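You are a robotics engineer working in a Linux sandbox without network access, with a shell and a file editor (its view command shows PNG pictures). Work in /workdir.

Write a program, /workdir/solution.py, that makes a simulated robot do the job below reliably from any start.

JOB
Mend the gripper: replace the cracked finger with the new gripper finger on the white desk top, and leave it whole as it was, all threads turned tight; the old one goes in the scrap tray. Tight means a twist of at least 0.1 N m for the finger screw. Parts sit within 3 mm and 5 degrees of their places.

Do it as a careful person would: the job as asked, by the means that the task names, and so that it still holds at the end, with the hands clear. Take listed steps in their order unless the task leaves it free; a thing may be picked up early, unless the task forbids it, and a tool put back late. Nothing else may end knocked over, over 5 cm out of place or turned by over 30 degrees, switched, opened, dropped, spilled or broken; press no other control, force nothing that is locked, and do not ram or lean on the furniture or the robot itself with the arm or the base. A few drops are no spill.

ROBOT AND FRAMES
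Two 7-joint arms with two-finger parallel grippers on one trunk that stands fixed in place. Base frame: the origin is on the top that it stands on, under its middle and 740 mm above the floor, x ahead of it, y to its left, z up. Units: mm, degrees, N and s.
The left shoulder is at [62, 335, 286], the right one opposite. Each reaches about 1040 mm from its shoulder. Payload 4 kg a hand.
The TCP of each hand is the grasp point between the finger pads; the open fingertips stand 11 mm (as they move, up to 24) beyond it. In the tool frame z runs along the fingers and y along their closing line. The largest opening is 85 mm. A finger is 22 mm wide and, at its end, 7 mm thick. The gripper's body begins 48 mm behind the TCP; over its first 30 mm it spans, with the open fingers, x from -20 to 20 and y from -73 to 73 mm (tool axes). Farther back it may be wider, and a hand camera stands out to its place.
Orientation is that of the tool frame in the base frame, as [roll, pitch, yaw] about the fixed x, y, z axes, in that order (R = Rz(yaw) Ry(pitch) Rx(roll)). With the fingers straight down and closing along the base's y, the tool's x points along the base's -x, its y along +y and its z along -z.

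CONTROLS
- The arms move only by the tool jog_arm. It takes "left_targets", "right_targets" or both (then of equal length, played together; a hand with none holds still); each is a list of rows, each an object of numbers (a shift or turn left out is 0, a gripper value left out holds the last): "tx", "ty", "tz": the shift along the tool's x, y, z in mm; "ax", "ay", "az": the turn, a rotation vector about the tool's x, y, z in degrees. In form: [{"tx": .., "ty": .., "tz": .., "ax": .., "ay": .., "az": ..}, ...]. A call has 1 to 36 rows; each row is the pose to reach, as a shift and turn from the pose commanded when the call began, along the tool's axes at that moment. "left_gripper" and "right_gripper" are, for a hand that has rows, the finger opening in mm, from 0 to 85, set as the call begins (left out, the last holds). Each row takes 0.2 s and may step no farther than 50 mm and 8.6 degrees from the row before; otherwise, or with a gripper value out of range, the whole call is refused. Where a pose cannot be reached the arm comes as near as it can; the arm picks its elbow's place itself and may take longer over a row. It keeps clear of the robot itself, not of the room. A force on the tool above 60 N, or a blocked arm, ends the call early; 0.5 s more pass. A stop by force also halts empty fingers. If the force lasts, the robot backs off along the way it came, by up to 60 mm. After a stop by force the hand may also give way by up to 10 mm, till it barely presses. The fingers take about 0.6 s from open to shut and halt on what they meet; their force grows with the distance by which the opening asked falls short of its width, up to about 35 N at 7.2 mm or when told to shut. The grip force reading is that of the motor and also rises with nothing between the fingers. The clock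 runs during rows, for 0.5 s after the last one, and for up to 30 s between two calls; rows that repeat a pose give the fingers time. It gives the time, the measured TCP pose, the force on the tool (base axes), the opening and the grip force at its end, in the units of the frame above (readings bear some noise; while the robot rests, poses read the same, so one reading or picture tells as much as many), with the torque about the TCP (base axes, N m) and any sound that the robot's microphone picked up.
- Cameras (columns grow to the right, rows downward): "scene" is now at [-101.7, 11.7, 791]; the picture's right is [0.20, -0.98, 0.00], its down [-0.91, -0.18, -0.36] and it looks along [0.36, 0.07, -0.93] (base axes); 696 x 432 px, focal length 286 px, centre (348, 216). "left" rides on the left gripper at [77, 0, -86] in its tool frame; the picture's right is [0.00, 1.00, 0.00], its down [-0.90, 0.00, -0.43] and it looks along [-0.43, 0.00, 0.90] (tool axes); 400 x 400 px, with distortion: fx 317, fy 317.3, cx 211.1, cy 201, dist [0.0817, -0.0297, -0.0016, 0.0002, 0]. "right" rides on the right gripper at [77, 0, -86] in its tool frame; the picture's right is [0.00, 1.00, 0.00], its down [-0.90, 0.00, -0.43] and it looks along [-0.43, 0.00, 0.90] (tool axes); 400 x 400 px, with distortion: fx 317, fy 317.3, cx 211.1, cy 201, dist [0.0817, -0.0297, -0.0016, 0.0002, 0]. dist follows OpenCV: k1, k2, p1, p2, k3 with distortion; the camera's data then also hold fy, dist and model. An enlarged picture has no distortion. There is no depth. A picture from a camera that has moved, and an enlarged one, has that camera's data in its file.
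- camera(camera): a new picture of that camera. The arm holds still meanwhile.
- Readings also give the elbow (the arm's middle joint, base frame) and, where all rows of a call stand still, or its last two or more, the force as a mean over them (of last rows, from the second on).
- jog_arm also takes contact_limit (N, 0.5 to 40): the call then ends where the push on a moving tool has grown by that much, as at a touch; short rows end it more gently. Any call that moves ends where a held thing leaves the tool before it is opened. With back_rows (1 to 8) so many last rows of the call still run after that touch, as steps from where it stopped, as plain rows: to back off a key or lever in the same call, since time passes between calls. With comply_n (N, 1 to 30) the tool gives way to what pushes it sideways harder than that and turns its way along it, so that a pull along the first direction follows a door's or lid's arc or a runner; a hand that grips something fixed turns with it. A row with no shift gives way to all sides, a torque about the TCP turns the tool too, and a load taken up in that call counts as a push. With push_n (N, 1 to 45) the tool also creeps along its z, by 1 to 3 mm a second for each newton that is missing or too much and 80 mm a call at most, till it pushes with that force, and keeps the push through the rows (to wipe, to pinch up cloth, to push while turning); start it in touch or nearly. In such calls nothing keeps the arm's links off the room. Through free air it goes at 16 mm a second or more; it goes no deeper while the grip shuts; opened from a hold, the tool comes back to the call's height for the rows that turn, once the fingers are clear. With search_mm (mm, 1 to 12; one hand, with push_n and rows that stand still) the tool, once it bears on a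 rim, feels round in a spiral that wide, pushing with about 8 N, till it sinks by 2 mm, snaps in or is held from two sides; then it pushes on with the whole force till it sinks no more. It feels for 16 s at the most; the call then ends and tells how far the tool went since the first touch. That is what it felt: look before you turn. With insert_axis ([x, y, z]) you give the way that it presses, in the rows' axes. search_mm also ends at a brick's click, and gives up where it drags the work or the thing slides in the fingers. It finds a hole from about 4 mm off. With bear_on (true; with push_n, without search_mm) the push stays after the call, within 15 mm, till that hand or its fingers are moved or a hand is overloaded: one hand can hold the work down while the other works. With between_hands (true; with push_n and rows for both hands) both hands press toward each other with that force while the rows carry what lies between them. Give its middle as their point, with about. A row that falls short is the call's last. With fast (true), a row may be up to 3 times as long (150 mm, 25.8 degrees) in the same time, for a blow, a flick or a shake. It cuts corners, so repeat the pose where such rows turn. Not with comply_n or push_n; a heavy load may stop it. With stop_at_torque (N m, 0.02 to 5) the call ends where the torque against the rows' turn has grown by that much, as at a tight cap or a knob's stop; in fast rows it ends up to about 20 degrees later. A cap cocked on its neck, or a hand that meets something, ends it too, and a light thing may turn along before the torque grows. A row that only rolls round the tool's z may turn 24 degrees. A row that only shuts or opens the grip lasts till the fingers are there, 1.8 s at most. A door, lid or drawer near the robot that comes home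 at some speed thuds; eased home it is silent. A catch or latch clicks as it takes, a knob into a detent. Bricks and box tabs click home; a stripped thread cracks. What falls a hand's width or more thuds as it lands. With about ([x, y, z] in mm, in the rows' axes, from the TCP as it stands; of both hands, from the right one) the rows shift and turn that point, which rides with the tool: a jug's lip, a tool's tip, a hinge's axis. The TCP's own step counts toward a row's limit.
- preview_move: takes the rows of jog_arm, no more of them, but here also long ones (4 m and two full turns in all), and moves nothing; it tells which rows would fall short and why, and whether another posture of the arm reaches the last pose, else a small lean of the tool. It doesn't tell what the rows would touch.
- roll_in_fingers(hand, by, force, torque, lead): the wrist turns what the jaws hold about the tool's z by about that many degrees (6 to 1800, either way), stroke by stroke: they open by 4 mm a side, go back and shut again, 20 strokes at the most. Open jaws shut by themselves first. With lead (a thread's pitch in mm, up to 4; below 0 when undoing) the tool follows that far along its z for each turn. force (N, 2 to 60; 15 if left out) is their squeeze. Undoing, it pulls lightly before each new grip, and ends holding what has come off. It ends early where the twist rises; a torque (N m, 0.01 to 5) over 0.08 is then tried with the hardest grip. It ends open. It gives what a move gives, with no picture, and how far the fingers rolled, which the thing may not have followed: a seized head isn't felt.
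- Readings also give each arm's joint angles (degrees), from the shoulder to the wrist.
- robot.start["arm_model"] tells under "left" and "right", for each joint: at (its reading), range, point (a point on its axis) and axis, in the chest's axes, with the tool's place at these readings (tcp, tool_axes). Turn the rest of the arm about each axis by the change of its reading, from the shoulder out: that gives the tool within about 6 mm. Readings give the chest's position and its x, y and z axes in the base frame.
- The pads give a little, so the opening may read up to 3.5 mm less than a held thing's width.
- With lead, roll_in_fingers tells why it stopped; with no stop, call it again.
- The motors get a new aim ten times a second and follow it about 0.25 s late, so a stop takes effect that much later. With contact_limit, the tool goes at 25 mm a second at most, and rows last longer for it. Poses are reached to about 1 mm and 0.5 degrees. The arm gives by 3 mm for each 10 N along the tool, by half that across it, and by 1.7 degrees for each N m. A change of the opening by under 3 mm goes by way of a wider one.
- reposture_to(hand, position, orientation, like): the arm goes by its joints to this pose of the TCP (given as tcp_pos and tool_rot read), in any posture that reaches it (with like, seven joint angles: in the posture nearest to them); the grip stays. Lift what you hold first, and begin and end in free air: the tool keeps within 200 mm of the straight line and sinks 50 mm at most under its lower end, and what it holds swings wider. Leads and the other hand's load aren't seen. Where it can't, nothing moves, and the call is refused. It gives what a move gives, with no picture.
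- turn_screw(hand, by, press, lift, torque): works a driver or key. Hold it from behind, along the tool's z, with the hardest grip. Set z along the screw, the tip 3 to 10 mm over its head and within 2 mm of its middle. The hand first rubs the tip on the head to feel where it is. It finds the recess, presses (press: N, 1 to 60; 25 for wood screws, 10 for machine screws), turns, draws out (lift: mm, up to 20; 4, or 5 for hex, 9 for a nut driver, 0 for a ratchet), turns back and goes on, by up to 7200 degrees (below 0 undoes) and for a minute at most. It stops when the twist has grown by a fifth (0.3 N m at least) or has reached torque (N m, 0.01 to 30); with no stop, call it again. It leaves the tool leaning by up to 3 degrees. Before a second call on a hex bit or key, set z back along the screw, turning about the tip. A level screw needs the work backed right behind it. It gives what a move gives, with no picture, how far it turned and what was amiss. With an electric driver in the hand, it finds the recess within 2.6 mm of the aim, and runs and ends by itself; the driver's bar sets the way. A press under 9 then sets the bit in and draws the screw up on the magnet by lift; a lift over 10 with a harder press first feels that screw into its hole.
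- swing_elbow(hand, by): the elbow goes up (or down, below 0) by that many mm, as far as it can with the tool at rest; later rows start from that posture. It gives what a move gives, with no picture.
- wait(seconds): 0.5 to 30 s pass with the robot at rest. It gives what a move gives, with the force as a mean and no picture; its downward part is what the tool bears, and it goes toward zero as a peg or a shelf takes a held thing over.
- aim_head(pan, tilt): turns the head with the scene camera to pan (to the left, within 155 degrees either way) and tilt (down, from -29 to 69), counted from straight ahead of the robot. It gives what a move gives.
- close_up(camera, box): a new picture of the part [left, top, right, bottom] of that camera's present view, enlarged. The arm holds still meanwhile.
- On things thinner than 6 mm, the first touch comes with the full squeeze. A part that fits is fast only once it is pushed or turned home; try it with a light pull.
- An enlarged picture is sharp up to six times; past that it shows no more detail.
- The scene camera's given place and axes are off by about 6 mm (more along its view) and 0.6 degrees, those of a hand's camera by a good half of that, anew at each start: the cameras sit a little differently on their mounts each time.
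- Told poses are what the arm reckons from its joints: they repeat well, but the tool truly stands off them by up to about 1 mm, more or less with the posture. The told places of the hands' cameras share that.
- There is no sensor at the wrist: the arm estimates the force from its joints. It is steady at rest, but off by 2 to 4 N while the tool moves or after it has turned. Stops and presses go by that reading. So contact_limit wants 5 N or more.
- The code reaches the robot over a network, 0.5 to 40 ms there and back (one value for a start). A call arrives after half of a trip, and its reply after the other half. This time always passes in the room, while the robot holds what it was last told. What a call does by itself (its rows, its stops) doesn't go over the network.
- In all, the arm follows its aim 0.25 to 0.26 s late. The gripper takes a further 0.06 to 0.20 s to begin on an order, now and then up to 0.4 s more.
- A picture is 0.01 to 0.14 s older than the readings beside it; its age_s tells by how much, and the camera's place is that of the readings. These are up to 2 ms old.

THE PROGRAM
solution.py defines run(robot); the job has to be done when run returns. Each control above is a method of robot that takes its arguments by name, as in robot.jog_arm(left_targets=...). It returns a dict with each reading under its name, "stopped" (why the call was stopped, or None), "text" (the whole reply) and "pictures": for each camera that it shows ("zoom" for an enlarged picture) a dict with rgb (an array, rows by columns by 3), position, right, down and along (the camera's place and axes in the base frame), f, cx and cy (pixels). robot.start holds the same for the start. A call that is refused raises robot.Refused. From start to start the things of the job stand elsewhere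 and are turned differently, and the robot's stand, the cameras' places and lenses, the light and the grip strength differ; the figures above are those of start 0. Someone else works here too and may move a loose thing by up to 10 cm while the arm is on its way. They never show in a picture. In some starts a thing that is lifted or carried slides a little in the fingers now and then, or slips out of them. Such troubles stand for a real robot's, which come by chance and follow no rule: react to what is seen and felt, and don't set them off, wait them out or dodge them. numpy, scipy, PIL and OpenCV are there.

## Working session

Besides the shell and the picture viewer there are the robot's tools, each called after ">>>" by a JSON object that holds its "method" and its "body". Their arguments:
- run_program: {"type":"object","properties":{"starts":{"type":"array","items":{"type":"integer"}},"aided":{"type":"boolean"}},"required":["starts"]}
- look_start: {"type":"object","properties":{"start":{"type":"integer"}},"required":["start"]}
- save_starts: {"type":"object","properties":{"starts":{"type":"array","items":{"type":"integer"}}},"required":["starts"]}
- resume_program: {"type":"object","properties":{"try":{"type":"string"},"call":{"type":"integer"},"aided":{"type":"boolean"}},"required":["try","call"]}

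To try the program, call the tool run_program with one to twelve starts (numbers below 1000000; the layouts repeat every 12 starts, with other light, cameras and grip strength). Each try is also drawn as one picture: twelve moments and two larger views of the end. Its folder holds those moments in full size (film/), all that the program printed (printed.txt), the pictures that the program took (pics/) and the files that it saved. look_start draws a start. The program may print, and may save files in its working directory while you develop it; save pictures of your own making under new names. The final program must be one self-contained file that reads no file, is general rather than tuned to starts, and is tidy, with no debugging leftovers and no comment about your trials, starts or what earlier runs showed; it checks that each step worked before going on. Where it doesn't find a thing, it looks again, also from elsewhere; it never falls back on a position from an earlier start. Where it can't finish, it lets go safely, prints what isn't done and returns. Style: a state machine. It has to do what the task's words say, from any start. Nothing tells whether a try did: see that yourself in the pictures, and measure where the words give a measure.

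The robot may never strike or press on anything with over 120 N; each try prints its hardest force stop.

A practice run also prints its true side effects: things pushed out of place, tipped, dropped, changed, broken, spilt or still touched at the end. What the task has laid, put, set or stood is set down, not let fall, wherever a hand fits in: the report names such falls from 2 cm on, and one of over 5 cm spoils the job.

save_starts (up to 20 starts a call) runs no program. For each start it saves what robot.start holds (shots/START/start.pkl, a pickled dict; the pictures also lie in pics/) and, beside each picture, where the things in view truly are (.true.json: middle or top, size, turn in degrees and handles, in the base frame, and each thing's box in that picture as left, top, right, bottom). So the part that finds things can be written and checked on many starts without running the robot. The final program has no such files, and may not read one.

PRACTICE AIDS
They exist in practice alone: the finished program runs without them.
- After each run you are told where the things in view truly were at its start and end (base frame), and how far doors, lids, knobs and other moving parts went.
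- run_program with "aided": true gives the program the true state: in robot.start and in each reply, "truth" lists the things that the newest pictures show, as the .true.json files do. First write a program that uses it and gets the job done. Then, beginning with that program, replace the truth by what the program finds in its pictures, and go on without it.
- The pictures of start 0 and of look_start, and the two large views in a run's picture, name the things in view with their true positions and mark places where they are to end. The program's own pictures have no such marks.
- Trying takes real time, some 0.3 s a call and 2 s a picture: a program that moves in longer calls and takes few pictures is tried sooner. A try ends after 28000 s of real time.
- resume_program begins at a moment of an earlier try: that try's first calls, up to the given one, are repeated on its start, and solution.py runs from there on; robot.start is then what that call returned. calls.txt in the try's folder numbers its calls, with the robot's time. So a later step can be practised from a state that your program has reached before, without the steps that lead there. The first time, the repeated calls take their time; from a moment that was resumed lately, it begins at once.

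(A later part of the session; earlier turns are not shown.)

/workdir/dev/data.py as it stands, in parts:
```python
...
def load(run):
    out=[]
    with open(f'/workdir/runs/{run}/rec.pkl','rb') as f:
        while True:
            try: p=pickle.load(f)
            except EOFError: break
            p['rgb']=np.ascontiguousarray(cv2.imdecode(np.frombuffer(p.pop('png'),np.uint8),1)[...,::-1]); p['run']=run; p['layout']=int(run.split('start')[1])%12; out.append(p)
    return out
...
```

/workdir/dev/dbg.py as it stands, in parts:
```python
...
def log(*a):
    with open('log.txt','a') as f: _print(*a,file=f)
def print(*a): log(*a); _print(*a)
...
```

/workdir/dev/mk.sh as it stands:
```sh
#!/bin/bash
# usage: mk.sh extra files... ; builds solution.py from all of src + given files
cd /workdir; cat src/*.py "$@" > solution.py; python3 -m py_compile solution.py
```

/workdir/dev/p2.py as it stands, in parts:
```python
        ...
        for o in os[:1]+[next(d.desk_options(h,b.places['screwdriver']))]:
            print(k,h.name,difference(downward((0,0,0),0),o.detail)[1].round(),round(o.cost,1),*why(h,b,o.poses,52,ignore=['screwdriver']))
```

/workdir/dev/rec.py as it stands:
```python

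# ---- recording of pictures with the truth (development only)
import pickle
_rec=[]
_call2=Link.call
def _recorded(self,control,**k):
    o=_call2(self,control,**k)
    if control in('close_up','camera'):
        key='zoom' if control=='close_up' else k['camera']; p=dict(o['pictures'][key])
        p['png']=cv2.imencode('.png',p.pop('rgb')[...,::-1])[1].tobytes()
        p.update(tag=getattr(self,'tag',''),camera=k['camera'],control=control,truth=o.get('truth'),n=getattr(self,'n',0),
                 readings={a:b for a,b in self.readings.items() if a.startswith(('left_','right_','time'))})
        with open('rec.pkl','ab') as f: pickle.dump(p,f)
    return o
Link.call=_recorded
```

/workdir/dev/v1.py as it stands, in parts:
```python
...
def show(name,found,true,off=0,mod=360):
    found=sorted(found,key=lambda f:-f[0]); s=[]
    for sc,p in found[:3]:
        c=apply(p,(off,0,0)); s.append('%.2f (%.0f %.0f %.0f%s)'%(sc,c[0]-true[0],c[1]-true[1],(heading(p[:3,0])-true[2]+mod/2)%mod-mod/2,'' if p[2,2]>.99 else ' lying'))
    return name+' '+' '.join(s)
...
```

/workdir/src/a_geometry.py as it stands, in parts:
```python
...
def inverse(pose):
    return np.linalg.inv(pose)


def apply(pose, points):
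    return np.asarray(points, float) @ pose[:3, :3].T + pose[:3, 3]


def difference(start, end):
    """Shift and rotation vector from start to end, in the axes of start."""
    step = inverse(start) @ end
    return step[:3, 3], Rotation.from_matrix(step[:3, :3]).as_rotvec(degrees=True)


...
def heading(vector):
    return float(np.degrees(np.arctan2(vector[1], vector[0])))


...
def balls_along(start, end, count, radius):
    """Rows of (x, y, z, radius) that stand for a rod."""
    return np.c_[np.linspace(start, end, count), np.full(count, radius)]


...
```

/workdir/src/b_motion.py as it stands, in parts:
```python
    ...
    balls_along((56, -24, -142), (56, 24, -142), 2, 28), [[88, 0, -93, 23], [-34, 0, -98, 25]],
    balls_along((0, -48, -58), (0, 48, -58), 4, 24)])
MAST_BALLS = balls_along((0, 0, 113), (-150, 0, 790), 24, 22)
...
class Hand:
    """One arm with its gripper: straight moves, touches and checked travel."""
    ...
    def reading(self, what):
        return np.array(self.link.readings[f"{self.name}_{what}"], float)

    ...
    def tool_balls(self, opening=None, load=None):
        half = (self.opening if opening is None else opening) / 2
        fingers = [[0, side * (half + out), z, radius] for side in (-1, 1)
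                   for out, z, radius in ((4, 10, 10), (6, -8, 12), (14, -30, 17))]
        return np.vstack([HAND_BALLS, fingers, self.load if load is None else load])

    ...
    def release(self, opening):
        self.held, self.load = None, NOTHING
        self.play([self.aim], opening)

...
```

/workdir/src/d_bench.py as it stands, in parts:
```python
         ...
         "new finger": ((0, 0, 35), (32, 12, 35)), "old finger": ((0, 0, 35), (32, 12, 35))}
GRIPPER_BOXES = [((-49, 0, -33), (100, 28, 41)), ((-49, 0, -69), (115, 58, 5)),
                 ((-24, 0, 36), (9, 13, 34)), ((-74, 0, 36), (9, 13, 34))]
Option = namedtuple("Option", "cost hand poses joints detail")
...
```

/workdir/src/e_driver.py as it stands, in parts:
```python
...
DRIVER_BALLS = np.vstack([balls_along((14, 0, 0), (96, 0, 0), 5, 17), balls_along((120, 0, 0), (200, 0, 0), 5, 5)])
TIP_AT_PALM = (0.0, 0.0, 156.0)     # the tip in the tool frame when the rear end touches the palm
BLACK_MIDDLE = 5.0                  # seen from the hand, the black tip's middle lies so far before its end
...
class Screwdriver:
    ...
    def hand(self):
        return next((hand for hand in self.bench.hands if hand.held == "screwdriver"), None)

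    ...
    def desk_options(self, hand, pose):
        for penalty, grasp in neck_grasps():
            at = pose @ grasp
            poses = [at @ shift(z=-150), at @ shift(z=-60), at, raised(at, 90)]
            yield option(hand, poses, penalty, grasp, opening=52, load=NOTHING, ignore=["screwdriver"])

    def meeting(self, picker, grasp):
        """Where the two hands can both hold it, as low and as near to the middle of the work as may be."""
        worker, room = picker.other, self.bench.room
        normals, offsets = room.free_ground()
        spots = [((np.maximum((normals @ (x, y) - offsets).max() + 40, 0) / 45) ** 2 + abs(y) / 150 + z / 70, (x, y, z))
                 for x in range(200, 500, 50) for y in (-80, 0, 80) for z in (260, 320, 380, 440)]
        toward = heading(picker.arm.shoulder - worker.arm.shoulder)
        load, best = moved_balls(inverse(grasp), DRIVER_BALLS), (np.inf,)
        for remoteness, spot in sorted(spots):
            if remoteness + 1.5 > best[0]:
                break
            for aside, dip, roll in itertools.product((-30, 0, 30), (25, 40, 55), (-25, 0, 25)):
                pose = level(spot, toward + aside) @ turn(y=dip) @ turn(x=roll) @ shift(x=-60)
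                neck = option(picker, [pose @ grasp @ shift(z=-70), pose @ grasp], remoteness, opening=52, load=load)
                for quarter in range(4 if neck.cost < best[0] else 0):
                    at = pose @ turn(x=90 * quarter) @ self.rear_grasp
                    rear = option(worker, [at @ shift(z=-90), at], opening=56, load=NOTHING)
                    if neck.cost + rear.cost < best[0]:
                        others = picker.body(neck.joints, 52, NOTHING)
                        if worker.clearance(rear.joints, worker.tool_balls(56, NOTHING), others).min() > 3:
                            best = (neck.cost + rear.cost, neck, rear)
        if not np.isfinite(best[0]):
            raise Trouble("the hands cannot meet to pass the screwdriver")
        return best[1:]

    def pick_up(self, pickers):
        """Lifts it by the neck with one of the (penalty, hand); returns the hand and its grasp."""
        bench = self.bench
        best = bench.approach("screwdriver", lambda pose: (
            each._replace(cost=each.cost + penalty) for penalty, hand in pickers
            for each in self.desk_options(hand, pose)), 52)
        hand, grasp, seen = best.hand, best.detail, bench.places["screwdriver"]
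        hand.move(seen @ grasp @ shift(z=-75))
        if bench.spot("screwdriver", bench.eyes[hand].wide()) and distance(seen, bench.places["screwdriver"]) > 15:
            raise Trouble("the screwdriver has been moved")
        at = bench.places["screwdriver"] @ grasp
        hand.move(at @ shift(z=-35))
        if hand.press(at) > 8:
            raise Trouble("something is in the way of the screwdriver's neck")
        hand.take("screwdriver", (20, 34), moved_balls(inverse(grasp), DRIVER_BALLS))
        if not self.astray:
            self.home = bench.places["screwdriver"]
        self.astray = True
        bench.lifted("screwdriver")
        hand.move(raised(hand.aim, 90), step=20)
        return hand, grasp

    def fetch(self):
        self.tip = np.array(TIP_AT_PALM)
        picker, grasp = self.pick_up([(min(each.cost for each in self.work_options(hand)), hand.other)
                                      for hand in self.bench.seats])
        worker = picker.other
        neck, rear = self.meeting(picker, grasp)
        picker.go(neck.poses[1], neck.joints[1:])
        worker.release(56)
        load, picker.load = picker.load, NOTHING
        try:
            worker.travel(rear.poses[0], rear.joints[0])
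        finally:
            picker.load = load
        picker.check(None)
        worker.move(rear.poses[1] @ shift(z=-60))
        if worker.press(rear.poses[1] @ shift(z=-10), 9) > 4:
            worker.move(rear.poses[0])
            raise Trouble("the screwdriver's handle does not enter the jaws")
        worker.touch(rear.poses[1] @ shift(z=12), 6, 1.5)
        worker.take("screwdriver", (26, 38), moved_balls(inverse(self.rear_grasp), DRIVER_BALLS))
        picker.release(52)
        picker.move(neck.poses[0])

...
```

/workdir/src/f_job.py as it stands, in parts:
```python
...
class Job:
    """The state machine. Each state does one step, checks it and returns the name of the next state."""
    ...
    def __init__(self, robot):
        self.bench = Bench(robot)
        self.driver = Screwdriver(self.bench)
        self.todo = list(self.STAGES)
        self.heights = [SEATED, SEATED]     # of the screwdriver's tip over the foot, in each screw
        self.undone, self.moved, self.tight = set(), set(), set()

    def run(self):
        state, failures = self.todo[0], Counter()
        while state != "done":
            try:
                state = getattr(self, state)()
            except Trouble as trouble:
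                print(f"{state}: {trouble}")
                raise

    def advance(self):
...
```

View /workdir/pics/m.png

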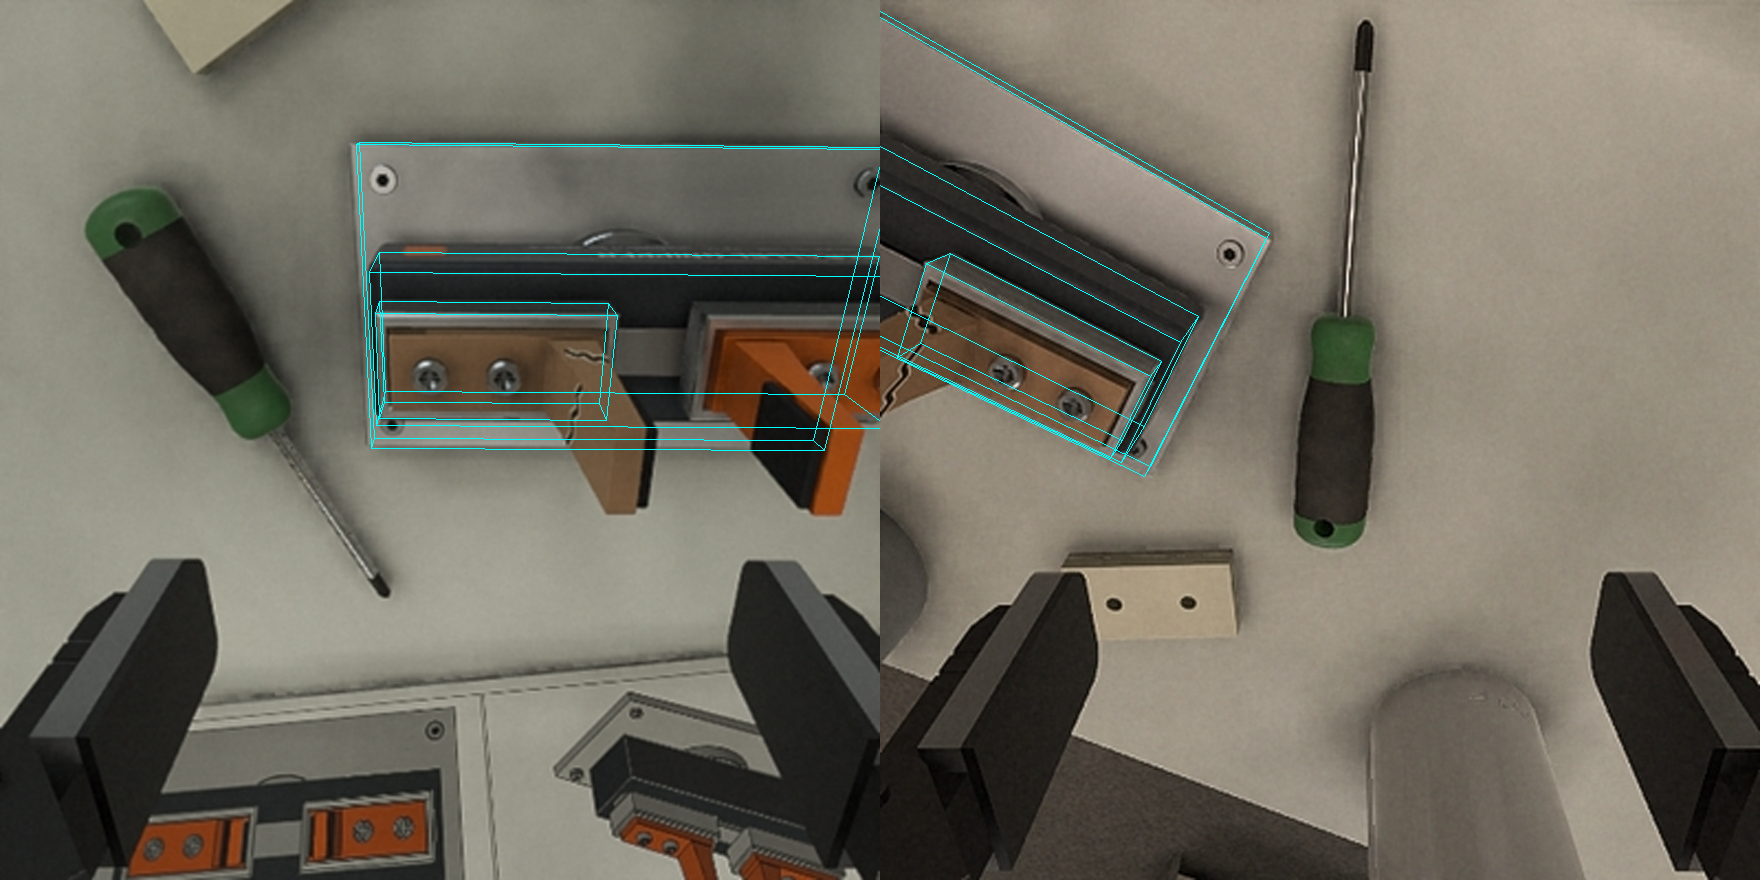

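```bash
cd /workdir && python3 - <<'EOF'
import re
def sub(path,a,b):
    s=open(path).read(); assert s.count(a)==1,(path,a,s.count(a)); open(path,'w').write(s.replace(a,b))
sub('src/d_bench.py','''GRIPPER_BOXES = [((-49, 0, -33), (100, 28, 41)), ((-49, 0, -69), (115, 58, 5)),
''','''GRIPPER_BOXES = [((-49, 0, -69), (98, 60, 5)), ((-49, 0, -41), (88, 27, 30)), ((-49, 0, -2), (86, 17, 10)),
''')
sub('src/b_motion.py','''    balls_along((0, -48, -58), (0, 48, -58), 4, 24)])''','''    balls_along((0, -18, -60), (0, 18, -60), 2, 22), balls_along((0, -56, -76), (0, 56, -76), 2, 15)])''')
sub('src/b_motion.py','''        fingers = [[0, side * (half + out), z, radius] for side in (-1, 1)
                   for out, z, radius in ((4, 10, 10), (6, -8, 12), (14, -30, 17))]
''','''        finger = [(x, half + 3, z, 5.5) for x in (-6, 6) for z in (16, 0)]
        finger += [(0, half + 18, -26, 14), (0, half / 2 + 37, -52, 14)]
        fingers = [(x, side * y, z, radius) for side in (-1, 1) for x, y, z, radius in finger]
''')
EOF
cat > dev/sub.py <<'EOF'
def sub(path,a,b):
    path='/workdir/src/'+path if '/' not in path else path
    s=open(path).read(); assert s.count(a)==1,(path,a,s.count(a)); open(path,'w').write(s.replace(a,b))
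EOF
sed -i 's/opening=52, load=NOTHING, ignore=\["screwdriver"\]/opening=46, load=NOTHING, ignore=["screwdriver"]/' src/e_driver.py
sed -i 's/why(h,b,o.poses,52/why(h,b,o.poses,46/' dev/p2.py
python3 dev/p2.py 2>&1 | sed 's/np.float64//g'
```

```text
3 left [-28. -21.   5.] 7.8 cost 0.9 strain 0.5 [((21.0), 'desk', (2, 25)), ((23.0), 'ocol', (3, 18)), ((44.0), 'seat2', (1, 21))] [ 73.  76.   0.  17. -36.  83. -42.]
3 left [-0.  3.  0.] inf cost inf strain inf [((nan), 'funnel', (0, 0)), ((nan), 'desk', (0, 0)), ((nan), 'sides', (0, 0))] [nan nan nan nan nan nan nan]
3 right [ -0. -31.  -0.] 4.2 cost 1.3 strain 1.3 [((28.0), 'desk', (2, 25)), ((38.0), 'own', (2, 23)), ((44.0), 'funnel', (0, 17))] [-41.  24.   0. 137.  13.  52.   7.]
3 right [-0.  3.  0.] inf cost inf strain inf [((18.0), 'own', (0, 21)), ((31.0), 'desk', (2, 23)), ((81.0), 'funnel', (2, 33))] [ 109.    4. -180.  156.    0.   28.   48.]
5 left [14.  3.  0.] 2.8 cost 1.4 strain 0.2 [((15.0), 'seat1', (2, 27)), ((17.0), 'seat0', (2, 25)), ((18.0), 'seat2', (2, 27))] [ 70.  49.   0.  67.  -1.  77. -95.]
5 left [-0.  3.  0.] inf cost inf strain 0.0 [((-0.0), 'seat2', (2, 28)), ((4.0), 'seat1', (2, 27)), ((14.0), 'seat0', (2, 25))] [ 71.  39.   0.  87.   0.  54. -97.]
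5 right [14. -9. -1.] 4.2 cost 2.5 strain 0.8 [((12.0), 'seat1', (2, 27)), ((16.0), 'seat0', (2, 25)), ((17.0), 'seat2', (2, 27))] [ 26.  19.   0. 131. -20.  44.  17.]
5 right [-0.  3.  0.] inf cost inf strain inf [((-0.0), 'seat2', (2, 28)), ((4.0), 'seat1', (2, 27)), ((14.0), 'seat0', (2, 25))] [ 45.  11.   0. 139.   0.  30. -19.]
6 left [-0.  3.  0.] 1.7 cost 1.7 strain 0.0 [((12.0), 'seat1', (2, 27)), ((16.0), 'seat0', (2, 23)), ((19.0), 'seat2', (2, 28))] [ 75.  51.   0.  62.   0.  67. -50.]
6 left [-0.  3.  0.] 1.7 cost 1.7 strain 0.0 [((12.0), 'seat1', (2, 27)), ((16.0), 'seat0', (2, 23)), ((19.0), 'seat2', (2, 28))] [ 75.  51.   0.  62.   0.  67. -50.]
6 right [  0. -21.  -0.] 3.6 cost 2.1 strain 1.3 [((17.0), 'seat0', (2, 23)), ((27.0), 'seat1', (2, 23)), ((29.0), 'desk', (2, 25))] [  2.  19.   0. 135. -14.  48. -15.]
6 right [-0.  3.  0.] inf cost inf strain inf [((12.0), 'seat1', (2, 27)), ((16.0), 'seat0', (2, 23)), ((19.0), 'seat2', (2, 28))] [ 23.   3.  -0. 149.   0.  28. -48.]
7 left [-14.   3.  -0.] 2.9 cost 1.5 strain 0.0 [((13.0), 'ocol', (3, 22)), ((21.0), 'seat0', (2, 27)), ((25.0), 'seat1', (2, 28))] [ 88.  35.   0.  97.   1.  34. -94.]
7 left [-0.  3.  0.] inf cost inf strain 0.0 [((-9.0), 'ocol', (0, 22)), ((-1.0), 'oup', (0, 22)), ((22.0), 'seat0', (2, 25))] [ 88.  43.   0.  79.   0.  58. -92.]
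7 right [-27.  36.  -9.] 11.0 cost 2.7 strain 1.5 [((15.0), 'funnel', (0, 9)), ((20.0), 'desk', (2, 23)), ((20.0), 'seat0', (2, 26))] [ 143.   31.   19.  137.   11.   52. -118.]
7 right [-0.  3.  0.] inf cost inf strain inf [((-9.0), 'own', (0, 22)), ((22.0), 'seat0', (2, 25)), ((29.0), 'seat1', (2, 27))] [-100.    5. -180.  157.    0.   28.  -76.]
9 left [ 0. -9. -0.] 0.8 cost 0.4 strain 0.0 [((21.0), 'seat1', (2, 28)), ((23.0), 'seat2', (2, 28)), ((30.0), 'desk', (2, 31))] [ 69.  45.   0.  76. -11.  66. -51.]
9 left [-0.  3.  0.] 1.0 cost 1.0 strain 0.0 [((16.0), 'seat2', (2, 28)), ((19.0), 'seat1', (2, 28)), ((31.0), 'desk', (2, 23))] [ 75.  40.   0.  84.   0.  55. -62.]
9 right [  0. -21.  -0.] 2.3 cost 0.9 strain 0.8 [((26.0), 'seat1', (2, 27)), ((29.0), 'desk', (2, 31)), ((32.0), 'seat2', (2, 27))] [ 24.  21.   0. 132. -19.  48. -21.]
9 right [-0.  3.  0.] inf cost inf strain inf [((16.0), 'seat2', (2, 28)), ((19.0), 'seat1', (2, 28)), ((31.0), 'desk', (2, 29))] [ 47.   7.   0. 144.   0.  29. -60.]
2 left [-14.  -9.   1.] 2.2 cost 0.5 strain 0.4 [((26.0), 'desk', (2, 25)), ((41.0), 'seat2', (2, 21)), ((44.0), 'seat1', (2, 21))] [ 75.  73.   0.  17. -16.  81. -71.]
2 left [-0.  3.  0.] inf cost inf strain inf [((nan), 'funnel', (0, 0)), ((nan), 'desk', (0, 0)), ((nan), 'sides', (0, 0))] [nan nan nan nan nan nan nan]
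2 right [  0. -21.  -0.] 2.8 cost 1.3 strain 1.3 [((29.0), 'desk', (2, 25)), ((64.0), 'seat2', (2, 21)), ((67.0), 'seat1', (2, 21))] [-24.  19.   0. 135.  12.  48.  13.]
2 right [-0.  3.  0.] inf cost inf strain inf [((32.0), 'desk', (2, 23)), ((58.0), 'own', (3, 18)), ((64.0), 'seat2', (2, 21))] [-43.   2.  -0. 151.   0.  28.  41.]
```

```bash
cd /workdir && python3 - <<'EOF'
exec(open('dev/sub.py').read())
s=open('src/e_driver.py').read()
s=s.replace('opening=46,','opening=NECK_OPEN,').replace('opening=52,','opening=NECK_OPEN,').replace('neck.joints, 52,','neck.joints, NECK_OPEN,').replace('pose)), 52)','pose)), NECK_OPEN)').replace('release(52)','release(NECK_OPEN)')
s=s.replace('opening=56,','opening=REAR_OPEN,').replace('tool_balls(56,','tool_balls(REAR_OPEN,').replace('release(56)','release(REAR_OPEN)')
s=s.replace("TIP_AT_PALM = ","NECK_OPEN, REAR_OPEN = 46.0, 56.0   # openings with which the hands come to it\nTIP_AT_PALM = ",1)
open('src/e_driver.py','w').write(s)
sub('f_job.py','''        state, failures = self.todo[0], Counter()
        while state != "done":
            try:
                state = getattr(self, state)()
            except Trouble as trouble:
                print(f"{state}: {trouble}")
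                raise
''','''        while self.state != "done":
            try:
                self.state = getattr(self, self.state)()
            except Trouble as trouble:
                print(f"{self.state}: {trouble}")
                raise
''')
sub('f_job.py','''        self.todo = list(self.STAGES)
''','''        self.todo = list(self.STAGES)
        self.state = self.todo[0]
''')
EOF
cat > dev/snap.py <<'EOF'

# ---- snapshots for resume_program (development only)
import pickle,io,base64,zlib,traceback,time as _time
class _P(pickle.Pickler):
    def persistent_id(s,o):
        if o is s.robot: return 'robot'
        if isinstance(o,type) and globals().get(o.__name__) is o and o.__module__==Hand.__module__: return o.__name__
class _U(pickle.Unpickler):
    def persistent_load(s,k): return s.robot if k=='robot' else globals()[k]
def _snap(job):
    L=job.bench.link; L.readings.pop('pictures',None); f=io.BytesIO(); p=_P(f); p.robot=L.robot; p.dump(job)
    open('snap_%04d_%s.pkl'%(getattr(L,'n',0),job.state),'wb').write(f.getvalue())
def _wrap(name):
    f=getattr(Job,name)
    def g(self):
        L=self.bench.link
        if self.state==name:
            print('== %s call %d t %.0f cpu %.0f'%(name,getattr(L,'n',0),L.readings['time_s'],_time.process_time())); L.tag=name; _snap(self)
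            if name in STOP_AT: return 'done'
        return f(self)
    setattr(Job,name,g)
STOP_AT=(); RESUME=None; PATCH=None
for _n,_f in list(vars(Job).items()):
    if callable(_f) and getattr(_f,'__code__',None) and _f.__code__.co_argcount==1 and _n not in('run','advance'): _wrap(_n)
def run(robot):
    if RESUME:
        u=_U(io.BytesIO(zlib.decompress(base64.b64decode(RESUME)))); u.robot=robot; job=u.load(); job.bench.link.readings.update(robot.start)
    else: job=Job(robot)
    if PATCH: PATCH(job)
    try: job.run()
    except Exception: print(traceback.format_exc()[-900:])
    print('end call',job.bench.link.n,'t',job.bench.link.readings['time_s'])
EOF
cat > dev/mkdev.sh <<'EOF'
#!/bin/bash
# usage: mkdev.sh [snapshot.pkl|-] [extra files]
cd /workdir; S=$1; shift
echo "" > /tmp/res.py
if [ -n "$S" ] && [ "$S" != "-" ]; then python3 -c "
import base64,zlib;print('RESUME=%r'%base64.b64encode(zlib.compress(open('$S','rb').read())).decode())" > /tmp/res.py; fi
dev/mk.sh dev/dbg.py dev/rec.py dev/snap.py dev/spy.py /tmp/res.py "$@"
EOF
chmod +x dev/mkdev.sh
cat > dev/spy.py <<'EOF'

# ---- logs of inner results (development only)
def _spy(cls,name,show):
    f=getattr(cls,name)
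    def g(self,*a,**k):
        r=f(self,*a,**k)
        try: show(self,r,*a,**k)
        except Exception as e: log('spy',name,repr(e))
        return r
    setattr(cls,name,g)
def _pp(p): return '%s yaw %.1f tilt %.0f'%(p[:3,3].round(1),heading(p[:3,0]),np.degrees(np.arccos(np.clip(p[2,2],-1,1))))
_spy(Bench,'candidates',lambda s,r,thing,view: log('CAND',thing,[(round(float(a),2),_pp(b)) for a,b in r[:3]]))
_spy(Bench,'calibrate',lambda s,r,h: print('CAL',h.name,_pp(s.seats[h]) if h in s.seats else None,np.r_[difference(np.eye(4),s.eyes[h].correction)]))
_spy(Screwdriver,'measure',lambda s,r: print('TIP',s.tip,'azimuth',s.azimuth))
_spy(Screwdriver,'aim_at',lambda s,r,i,rise: print('AIM',i,apply(inverse(s.bench.seats[s.hand]),r)-HOLES[i]))
_spy(Screwdriver,'stroke',lambda s,r,*a,**k: log('STROKE h %.2f'%r[0],'stop',r[1],'torque',s.hand.reading('wrist_torque')))
_spy(Screwdriver,'meeting',lambda s,r,*a: log('MEET',r[0].cost,r[1].cost,r[0].poses[1][:3,3],r[1].poses[1][:3,2]))
_spy(Hand,'press',lambda s,r,*a: log('PRESS short %.2f'%r))
EOF
echo "STOP_AT=()" > /tmp/x.py; dev/mkdev.sh - /tmp/x.py; python3 dev/p1.py | sed 's/np.float64//g'
```

```text
0 work {'left': ((0.6), -10), 'right': ((0.1), 90)} pick {'left': (2.3), 'right': (0.0)} right [-0.  3.  0.] 0.7 meet 3.9 0.5 [178. -25. 260.] [-0.45 -0.78 -0.42] 0.1
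1 work {'left': ((0.1), -90), 'right': ((0.7), -10)} pick {'left': (0.0), 'right': (3.0)} left [-0.  3.  0.] 0.5 meet 4.1 0.5 [189.  31. 260.] [-0.45  0.78 -0.42] 0.1
2 work {'left': ((1.3), 10), 'right': ((1.0), -50)} pick {'left': (2.2), 'right': (2.8)} left [-14.  -9.   1.] 0.4 meet 3.9 0.7 [219.  26. 243.] [ 0.29  0.5  -0.82] 0.1
3 work {'left': ((1.3), 10), 'right': ((1.0), -50)} pick {'left': (7.8), 'right': (4.2)} right [ -0. -31.  -0.] 0.4 meet 4.4 0.4 [255. -31. 236.] [-0.   -0.57 -0.82] 0.1
4 work {'left': ((0.1), -90), 'right': ((0.6), -10)} pick {'left': (0.3), 'right': (1.8)} left [-0.  3.  0.] 0.6 meet 4.1 0.5 [189.  31. 260.] [-0.45  0.78 -0.42] 0.1
5 work {'left': ((0.1), -90), 'right': ((0.7), -10)} pick {'left': (2.8), 'right': (4.2)} left [14.  3.  0.] 0.7 meet 3.9 0.5 [211.  28. 244.] [-0.    0.57 -0.82] 0.2
6 work {'left': ((0.1), -90), 'right': ((0.6), -10)} pick {'left': (1.7), 'right': (3.6)} left [-0.  3.  0.] 0.7 meet 4.1 0.5 [189.  31. 260.] [-0.45  0.78 -0.42] 0.1
7 work {'left': ((0.1), -90), 'right': ((0.7), 10)} pick {'left': (2.9), 'right': (11.0)} left [-14.   3.  -0.] 0.6 meet 4.0 0.5 [180.  27. 263.] [-0.45  0.78 -0.42] 0.1
8 work {'left': ((0.3), 50), 'right': ((0.7), 90)} pick {'left': (1.1), 'right': (1.9)} left [  -5.    0. -180.] 0.6 meet 3.9 0.0 [356.  28. 244.] [-0.    0.57 -0.82] 0.2
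9 work {'left': ((0.1), -90), 'right': ((0.7), -10)} pick {'left': (0.8), 'right': (2.3)} left [ 0. -9. -0.] 0.7 meet 4.1 0.7 [220.  22. 241.] [ 0.29  0.5  -0.82] 0.1
10 work {'left': ((0.6), -10), 'right': ((0.1), 90)} pick {'left': (2.3), 'right': (0.3)} right [-0.  3.  0.] 0.9 meet 3.9 0.5 [178. -25. 260.] [-0.45 -0.78 -0.42] 0.1
11 work {'left': ((0.6), -10), 'right': ((0.1), 90)} pick {'left': (2.0), 'right': (0.0)} right [-0.  3.  0.] 0.7 meet 3.9 0.5 [178. -25. 260.] [-0.45 -0.78 -0.42] 0.1
```

>>> {"method": "run_program", "body": {"starts": [37,39,43,47], "aided": true}}

```text
start 37: the program ran to its end; ended at 177 s after 91 calls; force stops 0; side effects: gr driver is still touched; picture: runs/037_start37/film.png
truly, at the start (base frame, mm): gripper finger middle [44.0, 112.0, 35.0], turned -66.0 degrees; gripper finger middle [190.0, 29.0, 109.0], turned 90.0 degrees; cracked finger middle [190.0, -69.0, 109.0], turned -90.0 degrees; scrap tray top [213.0, 232.0, 4.0], turned -92.0 degrees; leaflet middle [464.0, -40.0, 133.0], turned -83.0 degrees; cross screwdriver middle [209.0, -229.0, 15.0], turned -33.0 degrees; tape measure middle [760.0, 440.0, 33.0], turned 115.0 degrees; safety goggles middle [530.0, -460.0, 37.0], turned -105.0 degrees
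truly, at the end (base frame, mm): gripper finger middle [44.0, 112.0, 35.0], turned -66.0 degrees; gripper finger middle [190.0, 29.0, 109.0], turned 90.0 degrees; finger screw middle [190.0, 27.0, 77.0], turned -90.0 degrees; finger screw middle [190.0, 49.0, 77.0], turned -90.0 degrees; finger screw middle [190.0, -67.0, 77.0], turned -90.0 degrees; finger screw middle [190.0, -89.0, 77.0], turned -90.0 degrees; cracked finger middle [190.0, -69.0, 109.0], turned -90.0 degrees; cross screwdriver middle [193.0, -96.0, 204.0], turned -57.0 degrees; screw holder middle [91.0, -64.0, 7.0], turned -70.0 degrees; leaflet middle [464.0, -40.0, 133.0], turned -83.0 degrees
== rise call 0 t 0 cpu 0
== survey call 5 t 20 cpu 1
== calibrate call 11 t 21 cpu 1
CAL left [190.3 -68.3  74. ] yaw -90.3 tilt 0 [ 0.98  3.72  4.06  0.08 -0.21 -0.08]
CAL right [189.  -69.2  74. ] yaw -90.0 tilt 0 [-1.16 -1.03  5.35  0.22 -0.07 -0.01]
== undo_screws call 38 t 81 cpu 4
== fetch_driver call 38 t 81 cpu 4
== undo_screws call 59 t 127 cpu 5
TIP [ -5.95 -25.66 143.76] azimuth -10.043529898557296
AIM 0 [0.45 0.17 0.  ]
undo_screws: the screw does not come up
Traceback (most recent call last):
  File "solution.py", line 1496, in run
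    try: job.run()
         ~~~~~~~^^
  File "solution.py", line 1202, in run
    self.state = getattr(self, self.state)()
                 ~~~~~~~~~~~~~~~~~~~~~~~~~^^
  File "solution.py", line 1486, in g
    return f(self)
  File "solution.py", line 1254, in undo_screws
    self.driver.undo(index, self.heights)
    ~~~~~~~~~~~~~~~~^^^^^^^^^^^^^^^^^^^^^
  File "solution.py", line 1148, in undo
    raise Trouble("the screw does not come up")
<run_path>.Trouble: the screw does not come up

end call 91 t 177.3

start 39: the program ran to its end; ended at 139 s after 114 calls; force stops 0; side effects: none; picture: runs/037_start39/film.png
truly, at the start (base frame, mm): gripper finger middle [309.0, -158.0, 35.0], turned -145.0 degrees; gripper finger middle [190.0, -171.0, 109.0], turned 90.0 degrees; cracked finger middle [190.0, -269.0, 109.0], turned -90.0 degrees; scrap tray top [211.0, 25.0, 4.0], turned 62.0 degrees; safety goggles middle [530.0, -660.0, 37.0], turned -105.0 degrees; leaflet middle [512.0, -175.0, 133.0], turned -81.0 degrees
truly, at the end (base frame, mm): gripper finger middle [309.0, -158.0, 35.0], turned -145.0 degrees; gripper finger middle [190.0, -171.0, 109.0], turned 90.0 degrees; finger screw middle [190.0, -267.0, 77.0], turned -90.0 degrees; finger screw middle [190.0, -289.0, 77.0], turned -90.0 degrees; cracked finger middle [190.0, -269.0, 109.0], turned -90.0 degrees; scrap tray top [211.0, 25.0, 4.0], turned 62.0 degrees; cross screwdriver middle [110.0, -446.0, 15.0], turned -23.0 degrees
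== rise call 0 t 0 cpu 1
== survey call 4 t 17 cpu 1
== calibrate call 12 t 19 cpu 1
CAL left [ 190.1 -268.4   74. ] yaw -90.0 tilt 0 [-3.83  0.9  -5.04 -0.22 -0.08  0.08]
CAL right [ 189.7 -269.7   74. ] yaw -89.9 tilt 0 [ 1.43 -1.23 -0.82 -0.29  0.04 -0.08]
== undo_screws call 40 t 80 cpu 4
== fetch_driver call 40 t 80 cpu 4
fetch_driver: the screwdriver does not stay where it was seen
 return f(self)
  File "solution.py", line 1242, in fetch_driver
    self.driver.fetch()
    ~~~~~~~~~~~~~~~~~^^
  File "solution.py", line 1006, in fetch
    picker, grasp = self.pick_up([(min(each.cost for each in self.work_options(hand)), hand.other)
                    ~~~~~~~~~~~~^^^^^^^^^^^^^^^^^^^^^^^^^^^^^^^^^^^^^^^^^^^^^^^^^^^^^^^^^^^^^^^^^^
                                  for hand in self.bench.seats])
                                  ^^^^^^^^^^^^^^^^^^^^^^^^^^^^^^
  File "solution.py", line 985, in pick_up
    best = bench.approach("screwdriver", lambda pose: (
        each._replace(cost=each.cost + penalty) for penalty, hand in pickers
        for each in self.desk_options(hand, pose)), NECK_OPEN)
  File "solution.py", line 848, in approach
    raise Trouble(f"the {thing} does not stay where it was seen")
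<run_path>.Trouble: the screwdriver does not stay where it was seen

end call 114 t 139.2

start 43: the program ran to its end; ended at 183 s after 97 calls; force stops 0; side effects: gr driver is still touched; picture: runs/037_start43/film.png
truly, at the start (base frame, mm): gripper finger middle [83.0, 78.0, 35.0], turned -1.0 degrees; gripper finger middle [140.0, -21.0, 109.0], turned 90.0 degrees; cracked finger middle [140.0, -119.0, 109.0], turned -90.0 degrees; scrap tray top [208.0, 186.0, 4.0], turned -101.0 degrees; leaflet middle [442.0, -60.0, 133.0], turned -80.0 degrees; scrap tray middle [208.0, 186.0, 14.0], turned -101.0 degrees; safety goggles middle [480.0, -510.0, 37.0], turned -105.0 degrees; tape measure middle [710.0, 390.0, 33.0], turned 115.0 degrees; cross screwdriver middle [91.0, -221.0, 15.0], turned 4.0 degrees
truly, at the end (base frame, mm): gripper finger middle [83.0, 78.0, 35.0], turned -1.0 degrees; gripper finger middle [140.0, -21.0, 109.0], turned 90.0 degrees; finger screw middle [140.0, -23.0, 77.0], turned -90.0 degrees; finger screw middle [140.0, -1.0, 77.0], turned -90.0 degrees; cracked finger middle [140.0, -119.0, 109.0], turned -90.0 degrees; scrap tray top [208.0, 186.0, 4.0], turned -101.0 degrees; cross screwdriver middle [249.0, -129.0, 266.0], turned -169.0 degrees; leaflet middle [442.0, -60.0, 133.0], turned -80.0 degrees; screw holder middle [12.0, -115.0, 7.0], turned -110.0 degrees; scrap tray middle [208.0, 186.0, 14.0], turned -101.0 degrees
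== rise call 0 t 0 cpu 0
== survey call 4 t 19 cpu 1
== calibrate call 19 t 25 cpu 2
CAL left [ 140.6 -119.2   74. ] yaw -89.9 tilt 0 [-0.51 -4.79 -3.75  0.05  0.21  0.11]
CAL right [ 139.8 -119.4   74. ] yaw -89.9 tilt 0 [ 1.17 -2.09 -7.96  0.03  0.05 -0.05]
== undo_screws call 45 t 88 cpu 5
== fetch_driver call 45 t 88 cpu 5
== undo_screws call 80 t 163 cpu 7
undo_screws: the screwdriver's tip cannot be made out
Traceback (most recent call last):
  File "solution.py", line 1496, in run
    try: job.run()
         ~~~~~~~^^
  File "solution.py", line 1202, in run
    self.state = getattr(self, self.state)()
                 ~~~~~~~~~~~~~~~~~~~~~~~~~^^
  File "solution.py", line 1486, in g
    return f(self)
  File "solution.py", line 1252, in undo_screws
    self.driver.measure()
    ~~~~~~~~~~~~~~~~~~~^^
  File "solution.py", line 1504, in g
    r=f(self,*a,**k)
  File "solution.py", line 1085, in measure
    raise Trouble("the screwdriver's tip cannot be made out")
<run_path>.Trouble: the screwdriver's tip cannot be made out

end call 97 t 183.4

start 47: the program ran to its end; ended at 196 s after 97 calls; force stops 0; side effects: gr driver is still touched; picture: runs/037_start47/film.png
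truly, at the start (base frame, mm): gripper finger middle [222.0, -95.0, 35.0], turned -131.0 degrees; gripper finger middle [110.0, -29.0, 109.0], turned -90.0 degrees; cracked finger middle [110.0, 69.0, 109.0], turned 90.0 degrees; scrap tray top [53.0, -170.0, 4.0], turned 95.0 degrees; screw holder middle [244.0, 67.0, 7.0], turned 103.0 degrees; cross screwdriver middle [226.0, 225.0, 15.0], turned 161.0 degrees
truly, at the end (base frame, mm): gripper finger middle [222.0, -95.0, 35.0], turned -131.0 degrees; gripper finger middle [110.0, -29.0, 109.0], turned -90.0 degrees; finger screw middle [110.0, -27.0, 77.0], turned 90.0 degrees; finger screw middle [110.0, -49.0, 77.0], turned 90.0 degrees; finger screw middle [110.0, 67.0, 77.0], turned 90.0 degrees; finger screw middle [110.0, 89.0, 77.0], turned 90.0 degrees; cracked finger middle [110.0, 69.0, 109.0], turned 90.0 degrees; scrap tray top [53.0, -170.0, 4.0], turned 95.0 degrees; cross screwdriver middle [111.0, 92.0, 199.0], turned 28.0 degrees; screw holder middle [244.0, 67.0, 7.0], turned 103.0 degrees; leaflet middle [-179.0, 32.0, 133.0], turned 90.0 degrees; scrap tray middle [53.0, -170.0, 14.0], turned 95.0 degrees
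== rise call 0 t 0 cpu 1
== survey call 5 t 20 cpu 1
== calibrate call 11 t 21 cpu 1
CAL right [109.3  69.4  74. ] yaw 90.0 tilt 0 [ 1.41  0.73  0.15 -0.42 -0.04 -0.17]
CAL left [110.5  69.   74. ] yaw 90.0 tilt 0 [ 1.26 -3.18  0.09 -0.19  0.11 -0.03]
== undo_screws call 36 t 87 cpu 4
== fetch_driver call 36 t 87 cpu 4
== undo_screws call 57 t 129 cpu 5
TIP [-20.09  -6.63 143.05] azimuth -10.031867266842141
AIM 0 [ 0.51 -0.6   0.  ]
undo_screws: the screw does not come up
Traceback (most recent call last):
  File "solution.py", line 1496, in run
    try: job.run()
         ~~~~~~~^^
  File "solution.py", line 1202, in run
    self.state = getattr(self, self.state)()
                 ~~~~~~~~~~~~~~~~~~~~~~~~~^^
  File "solution.py", line 1486, in g
    return f(self)
  File "solution.py", line 1254, in undo_screws
    self.driver.undo(index, self.heights)
    ~~~~~~~~~~~~~~~~^^^^^^^^^^^^^^^^^^^^^
  File "solution.py", line 1148, in undo
    raise Trouble("the screw does not come up")
<run_path>.Trouble: the screw does not come up

end call 97 t 196.4
```

```bash
cd /workdir && sed -n '/fetch_driver call/,$p' runs/037_start37/log.txt | cut -c1-230 | head -70
```

```text
== fetch_driver call 38 t 81 cpu 4
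  39 repos t 87.9 r [285.1, -460.4, 429.8] [180.0, -0.2, -30.2] F [1.9, -1.5, -3.4] op 85.1 0.1 q [-26, -7, 4, 91, 0, 96, 0] like [-30, -7, 0, 90, 0, 97, 0]  
  40 repos t 91.4 l [196.4, -211.1, 177.5] [-179.8, 0.0, -32.5] F [-3.1, 1.0, -3.0] op 85.1 0.0 q [75, 40, -2, 73, 1, 67, -44] like [76, 40, 0, 73, 0, 67, -43]  
  41 jog_a t 92.5 l [196.4, -211.2, 177.8] [-179.9, 0.1, -32.7] F [-2.5, 1.6, -2.7] op 46.4 0.0 q [75, 40, -2, 73, 1, 67, -44]   
  42 close_up left t None
CAND screwdriver [(0.94, '[ 122.4 -172.2   17.7] yaw -33.1 tilt 3'), (0.81, '[ 200.2 -222.8   17.7] yaw 146.9 tilt 3')]
  43 jog_a t 93.4 l [197.7, -222.0, 103.4] [179.9, 0.0, -33.2] F [-3.8, 0.7, -3.3] op 46.4 0.0 q [75, 46, -2, 76, 1, 58, -44]   
  44 close_up left t None
CAND screwdriver [(0.93, '[ 122.3 -172.9   17.7] yaw -33.2 tilt 3'), (0.81, '[ 195.3 -220.8   17.7] yaw 146.8 tilt 3')]
  45 jog_a t 94.3 l [197.3, -222.4, 62.8] [179.9, 0.0, -33.2] F [-3.3, 0.9, -2.3] op 46.4 0.0 q [75, 49, -2, 78, 2, 53, -44]   
  46 jog_a t 97.2 l [197.6, -221.9, 27.5] [179.9, 0.0, -33.2] F [1.5, -2.0, -0.2] op 46.4 0.0 q [75, 52, -2, 79, 2, 49, -44]   
PRESS short -0.50
  47 jog_a t 98.4 l [197.7, -222.1, 28.5] [179.9, 0.0, -33.2] F [0.9, -1.0, -0.5] op 27.3 35.4 q [75, 52, -2, 79, 2, 49, -44]   
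  48 jog_a t 99.9 l [197.7, -222.0, 118.4] [179.9, 0.0, -33.2] F [0.2, 0.2, -1.8] op 27.3 36.0 q [75, 45, -2, 75, 2, 60, -44]   
MEET 3.8879333820275224 0.4874605111535164 [178.41  24.73 259.96] [-0.45  0.78 -0.42]
  49 repos t 102.0 r [300.1, -329.8, 430.0] [179.8, -0.1, 0.1] F [0.1, -2.1, -2.7] op 85.1 0.0 q [0, -10, 0, 93, 0, 97, 0] like [0, -10, 0, 93, 0, 97, 0]  
  50 repos t 107.5 l [208.8, -15.6, 320.6] [-169.3, 13.3, -131.9] F [2.2, -1.2, -0.4] op 27.3 35.5 q [77, 8, -4, 97, 18, 75, 47] like [81, 8, 0, 97, 17, 75, 48]  
  51 repos t 111.6 l [178.5, 25.0, 260.0] [155.5, 22.1, 121.2] F [5.3, -0.9, 1.1] op 26.4 35.8 q [91, 4, -9, 122, 39, 61, 113] like [99, 4, 0, 122, 38, 61, 113]  
  52 jog_a t 112.7 r [300.2, -330.1, 429.9] [179.9, 0.0, 0.0] F [0.6, -1.5, -2.5] op 56.1 0.1 q [0, -10, 0, 93, 0, 97, 0]   
  53 repos t 116.2 r [245.9, -79.6, 303.3] [-137.8, 55.3, -12.3] F [1.4, -3.5, -2.7] op 56.1 0.0 q [0, 19, -1, 124, -53, 86, -7] like [1, 19, 0, 124, -53, 86, -7]  
  54 jog_a t 116.9 r [232.1, -57.0, 290.5] [-137.7, 55.3, -12.2] F [1.1, -2.5, 0.2] op 56.1 0.1 q [3, 20, -3, 127, -56, 81, -6]   
  55 jog_a t 120.8 r [210.3, -17.3, 269.2] [-137.8, 55.3, -12.3] F [0.0, -0.5, -2.6] op 56.1 0.0 q [8, 22, -6, 131, -63, 73, -3]   
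PRESS short 0.13
  56 jog_a t 124.0 r [203.6, -5.8, 262.9] [-137.8, 55.3, -12.3] F [0.2, 1.3, 1.6] op 56.1 0.0 q [10, 22, -7, 132, -66, 71, -2]  STOP stopped in row 13 (right hand): the force on the tool changed by as much as was asked; the comman
  57 jog_a t 125.1 r [203.7, -5.8, 263.0] [-137.8, 55.3, -12.4] F [0.4, 1.8, 1.8] op 31.9 35.3 q [10, 22, -7, 132, -66, 71, -2]   
  58 jog_a t 126.2 l [177.7, 27.1, 258.6] [155.5, 21.8, 121.3] F [6.3, -1.1, 1.4] op 46.4 0.0 q [91, 4, -9, 122, 38, 61, 113]   
  59 jog_a t 127.1 l [140.5, 32.5, 317.9] [155.5, 21.9, 121.2] F [6.7, -0.8, 1.2] op 46.4 0.1 q [94, 0, -13, 114, 33, 74, 116]   
== undo_screws call 59 t 127 cpu 5
  60 jog_a t 128.1 r [203.3, -6.0, 320.0] [-137.9, 55.2, -12.4] F [-0.3, 1.1, -2.8] op 31.9 35.6 q [10, 14, -7, 128, -63, 77, -14]   
  61 jog_a t 130.4 r [79.1, -78.6, 319.9] [-179.9, -0.1, -9.6] F [0.7, 0.6, -0.9] op 31.9 36.0 q [28, -10, -46, 110, -8, 77, -82]   
  62 close_up right t None
  63 jog_a t 131.2 r [119.2, -78.4, 319.7] [-179.9, 0.3, -9.8] F [-0.9, -0.3, -2.0] op 31.9 36.2 q [26, -8, -42, 109, -6, 77, -77]   
  64 close_up right t None
  65 jog_a t 132.1 r [118.2, -148.5, 320.1] [-179.7, 0.1, -9.8] F [-0.8, 1.6, -0.8] op 31.9 36.0 q [26, -20, -29, 117, -10, 81, -62]   
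  66 close_up right t None
  67 jog_a t 133.2 r [189.6, -148.5, 320.4] [-179.8, 0.1, -9.8] F [-0.6, 1.2, -0.7] op 31.9 35.1 q [23, -12, -24, 114, -5, 78, -55]   
  68 close_up right t None
  69 jog_a t 134.3 r [195.8, -77.9, 322.7] [170.1, -3.9, -9.5] F [-1.0, -1.0, -1.4] op 31.9 36.4 q [32, 6, -40, 100, 9, 85, -83]   
  70 jog_a t 135.2 r [195.6, -78.4, 254.9] [170.2, -4.0, -9.5] F [-0.3, -0.2, 0.6] op 31.9 35.2 q [33, 10, -40, 109, 12, 73, -88]   
  71 jog_a t 138.3 r [196.3, -78.2, 231.0] [170.2, -3.9, -9.6] F [0.5, 0.1, -1.9] op 31.9 35.8 q [34, 12, -39, 112, 14, 68, -90]   
  72 jog_a t 139.0 r [196.3, -78.5, 229.3] [170.2, -3.9, -9.6] F [0.3, 0.2, -0.7] op 31.9 35.5 q [34, 12, -39, 112, 14, 68, -90]   
PRESS short 0.33
  73 jog_a t 139.7 r [196.2, -78.5, 230.5] [170.2, -3.9, -9.6] F [-0.1, 0.3, -1.5] op 31.9 36.4 q [34, 12, -39, 112, 14, 68, -90]   
  74 jog_a t 140.4 r [196.3, -78.6, 228.2] [170.2, -3.9, -9.6] F [-0.2, -0.1, -0.6] op 31.9 35.9 q [35, 12, -39, 112, 14, 68, -90]   
PRESS short -0.31
  75 jog_a t 141.3 r [196.2, -77.9, 230.4] [170.2, -3.9, -9.6] F [-0.8, -0.4, -1.5] op 31.9 35.7 q [34, 12, -39, 112, 14, 68, -90]   
  76 jog_a t 142.1 r [196.2, -77.9, 228.5] [170.1, -3.9, -9.6] F [0.0, -0.6, 0.4] op 31.9 35.9 q [35, 13, -39, 112, 14, 68, -90]   
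PRESS short 0.10
  77 jog_a t 142.8 r [196.5, -77.5, 258.7] [170.3, -3.9, -9.6] F [1.2, 0.2, -0.9] op 31.9 35.9 q [34, 10, -39, 109, 12, 73, -87]   
TIP [ -5.95 -25.66 143.76] azimuth -10.043529898557296
  78 jog_a t 143.5 r [196.5, -77.4, 260.4] [170.2, -3.9, -9.6] F [1.2, 1.3, -0.5] op 31.9 35.5 q [34, 10, -39, 108, 12, 74, -87]   
  79 jog_a t 144.2 r [188.9, -89.1, 263.6] [169.9, -2.5, -9.6] F [0.9, 2.3, -0.5] op 31.9 35.6 q [32, 8, -39, 110, 9, 74, -84]   
  80 close_up right t None
AIM 0 [0.45 0.17 0.  ]
  81 jog_a t 147.2 r [188.7, -89.3, 226.7] [169.9, -2.3, -58.7] F [0.8, 1.7, 1.6] op 31.9 35.6 q [33, 11, -30, 114, 2, 67, -123]   
  82 jog_a t 150.1 r [189.5, -89.7, 226.9] [169.9, -2.6, 39.3] F [0.6, 0.1, -0.1] op 31.9 36.2 q [31, 6, -45, 119, 16, 61, -45]   
STROKE h -1.25 stop None torque [ 0.09  0.16 -0.02]
  83 jog_a t 153.8 r [189.3, -89.4, 226.9] [170.1, -2.1, -58.8] F [0.1, 1.1, 1.8] op 31.9 35.5 q [34, 10, -28, 114, 2, 67, -122]   
  84 jog_a t 156.7 r [189.3, -89.1, 227.0] [169.8, -2.5, 39.4] F [2.1, -1.0, -0.3] op 31.9 35.9 q [33, 6, -43, 119, 16, 62, -45]   
STROKE h -1.15 stop None torque [ 0.14  0.4  -0.03]
  85 jog_a t 160.4 r [189.1, -89.6, 226.7] [170.1, -2.4, -58.6] F [1.2, 2.3, 1.0] op 31.9 35.6 q [33, 10, -29, 114, 2, 67, -123]   
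  86 jog_a t 163.3 r [188.8, -89.4, 226.6] [170.0, -2.5, 39.0] F [0.7, 0.4, 1.2] op 31.9 36.1 q [32, 6, -44, 119, 16, 61, -45]   
STROKE h -1.55 stop None torque [-0.08  0.19  0.06]
  87 jog_a t 167.0 r [189.2, -89.5, 226.6] [170.1, -2.4, -58.6] F [0.6, 0.7, 1.9] op 31.2 35.6 q [32, 11, -30, 114, 2, 67, -123]   
  88 jog_a t 169.9 r [189.0, -89.2, 226.4] [170.0, -2.4, 39.4] F [1.5, 0.0, -0.3] op 31.2 35.9 q [30, 6, -45, 119, 16, 61, -45]   
STROKE h -1.75 stop None torque [-0.04  0.17  0.09]
  89 jog_a t 173.7 r [189.2, -89.7, 226.4] [170.1, -2.3, -58.6] F [0.0, 1.7, 2.4] op 31.2 35.6 q [31, 11, -32, 114, 2, 67, -123]   
  90 jog_a t 176.6 r [188.6, -89.7, 226.9] [170.0, -2.5, 38.9] F [1.3, 0.3, -0.4] op 31.2 35.6 q [29, 6, -47, 119, 16, 62, -46]   
STROKE h -1.25 stop None torque [-0.11  0.25 -0.03]
  91 jog_a t 177.3 r [188.0, -89.0, 256.9] [170.0, -2.5, 39.0] F [0.5, 1.5, 0.0] op 31.2 35.7 q [28, 3, -47, 115, 13, 67, -41]   
```

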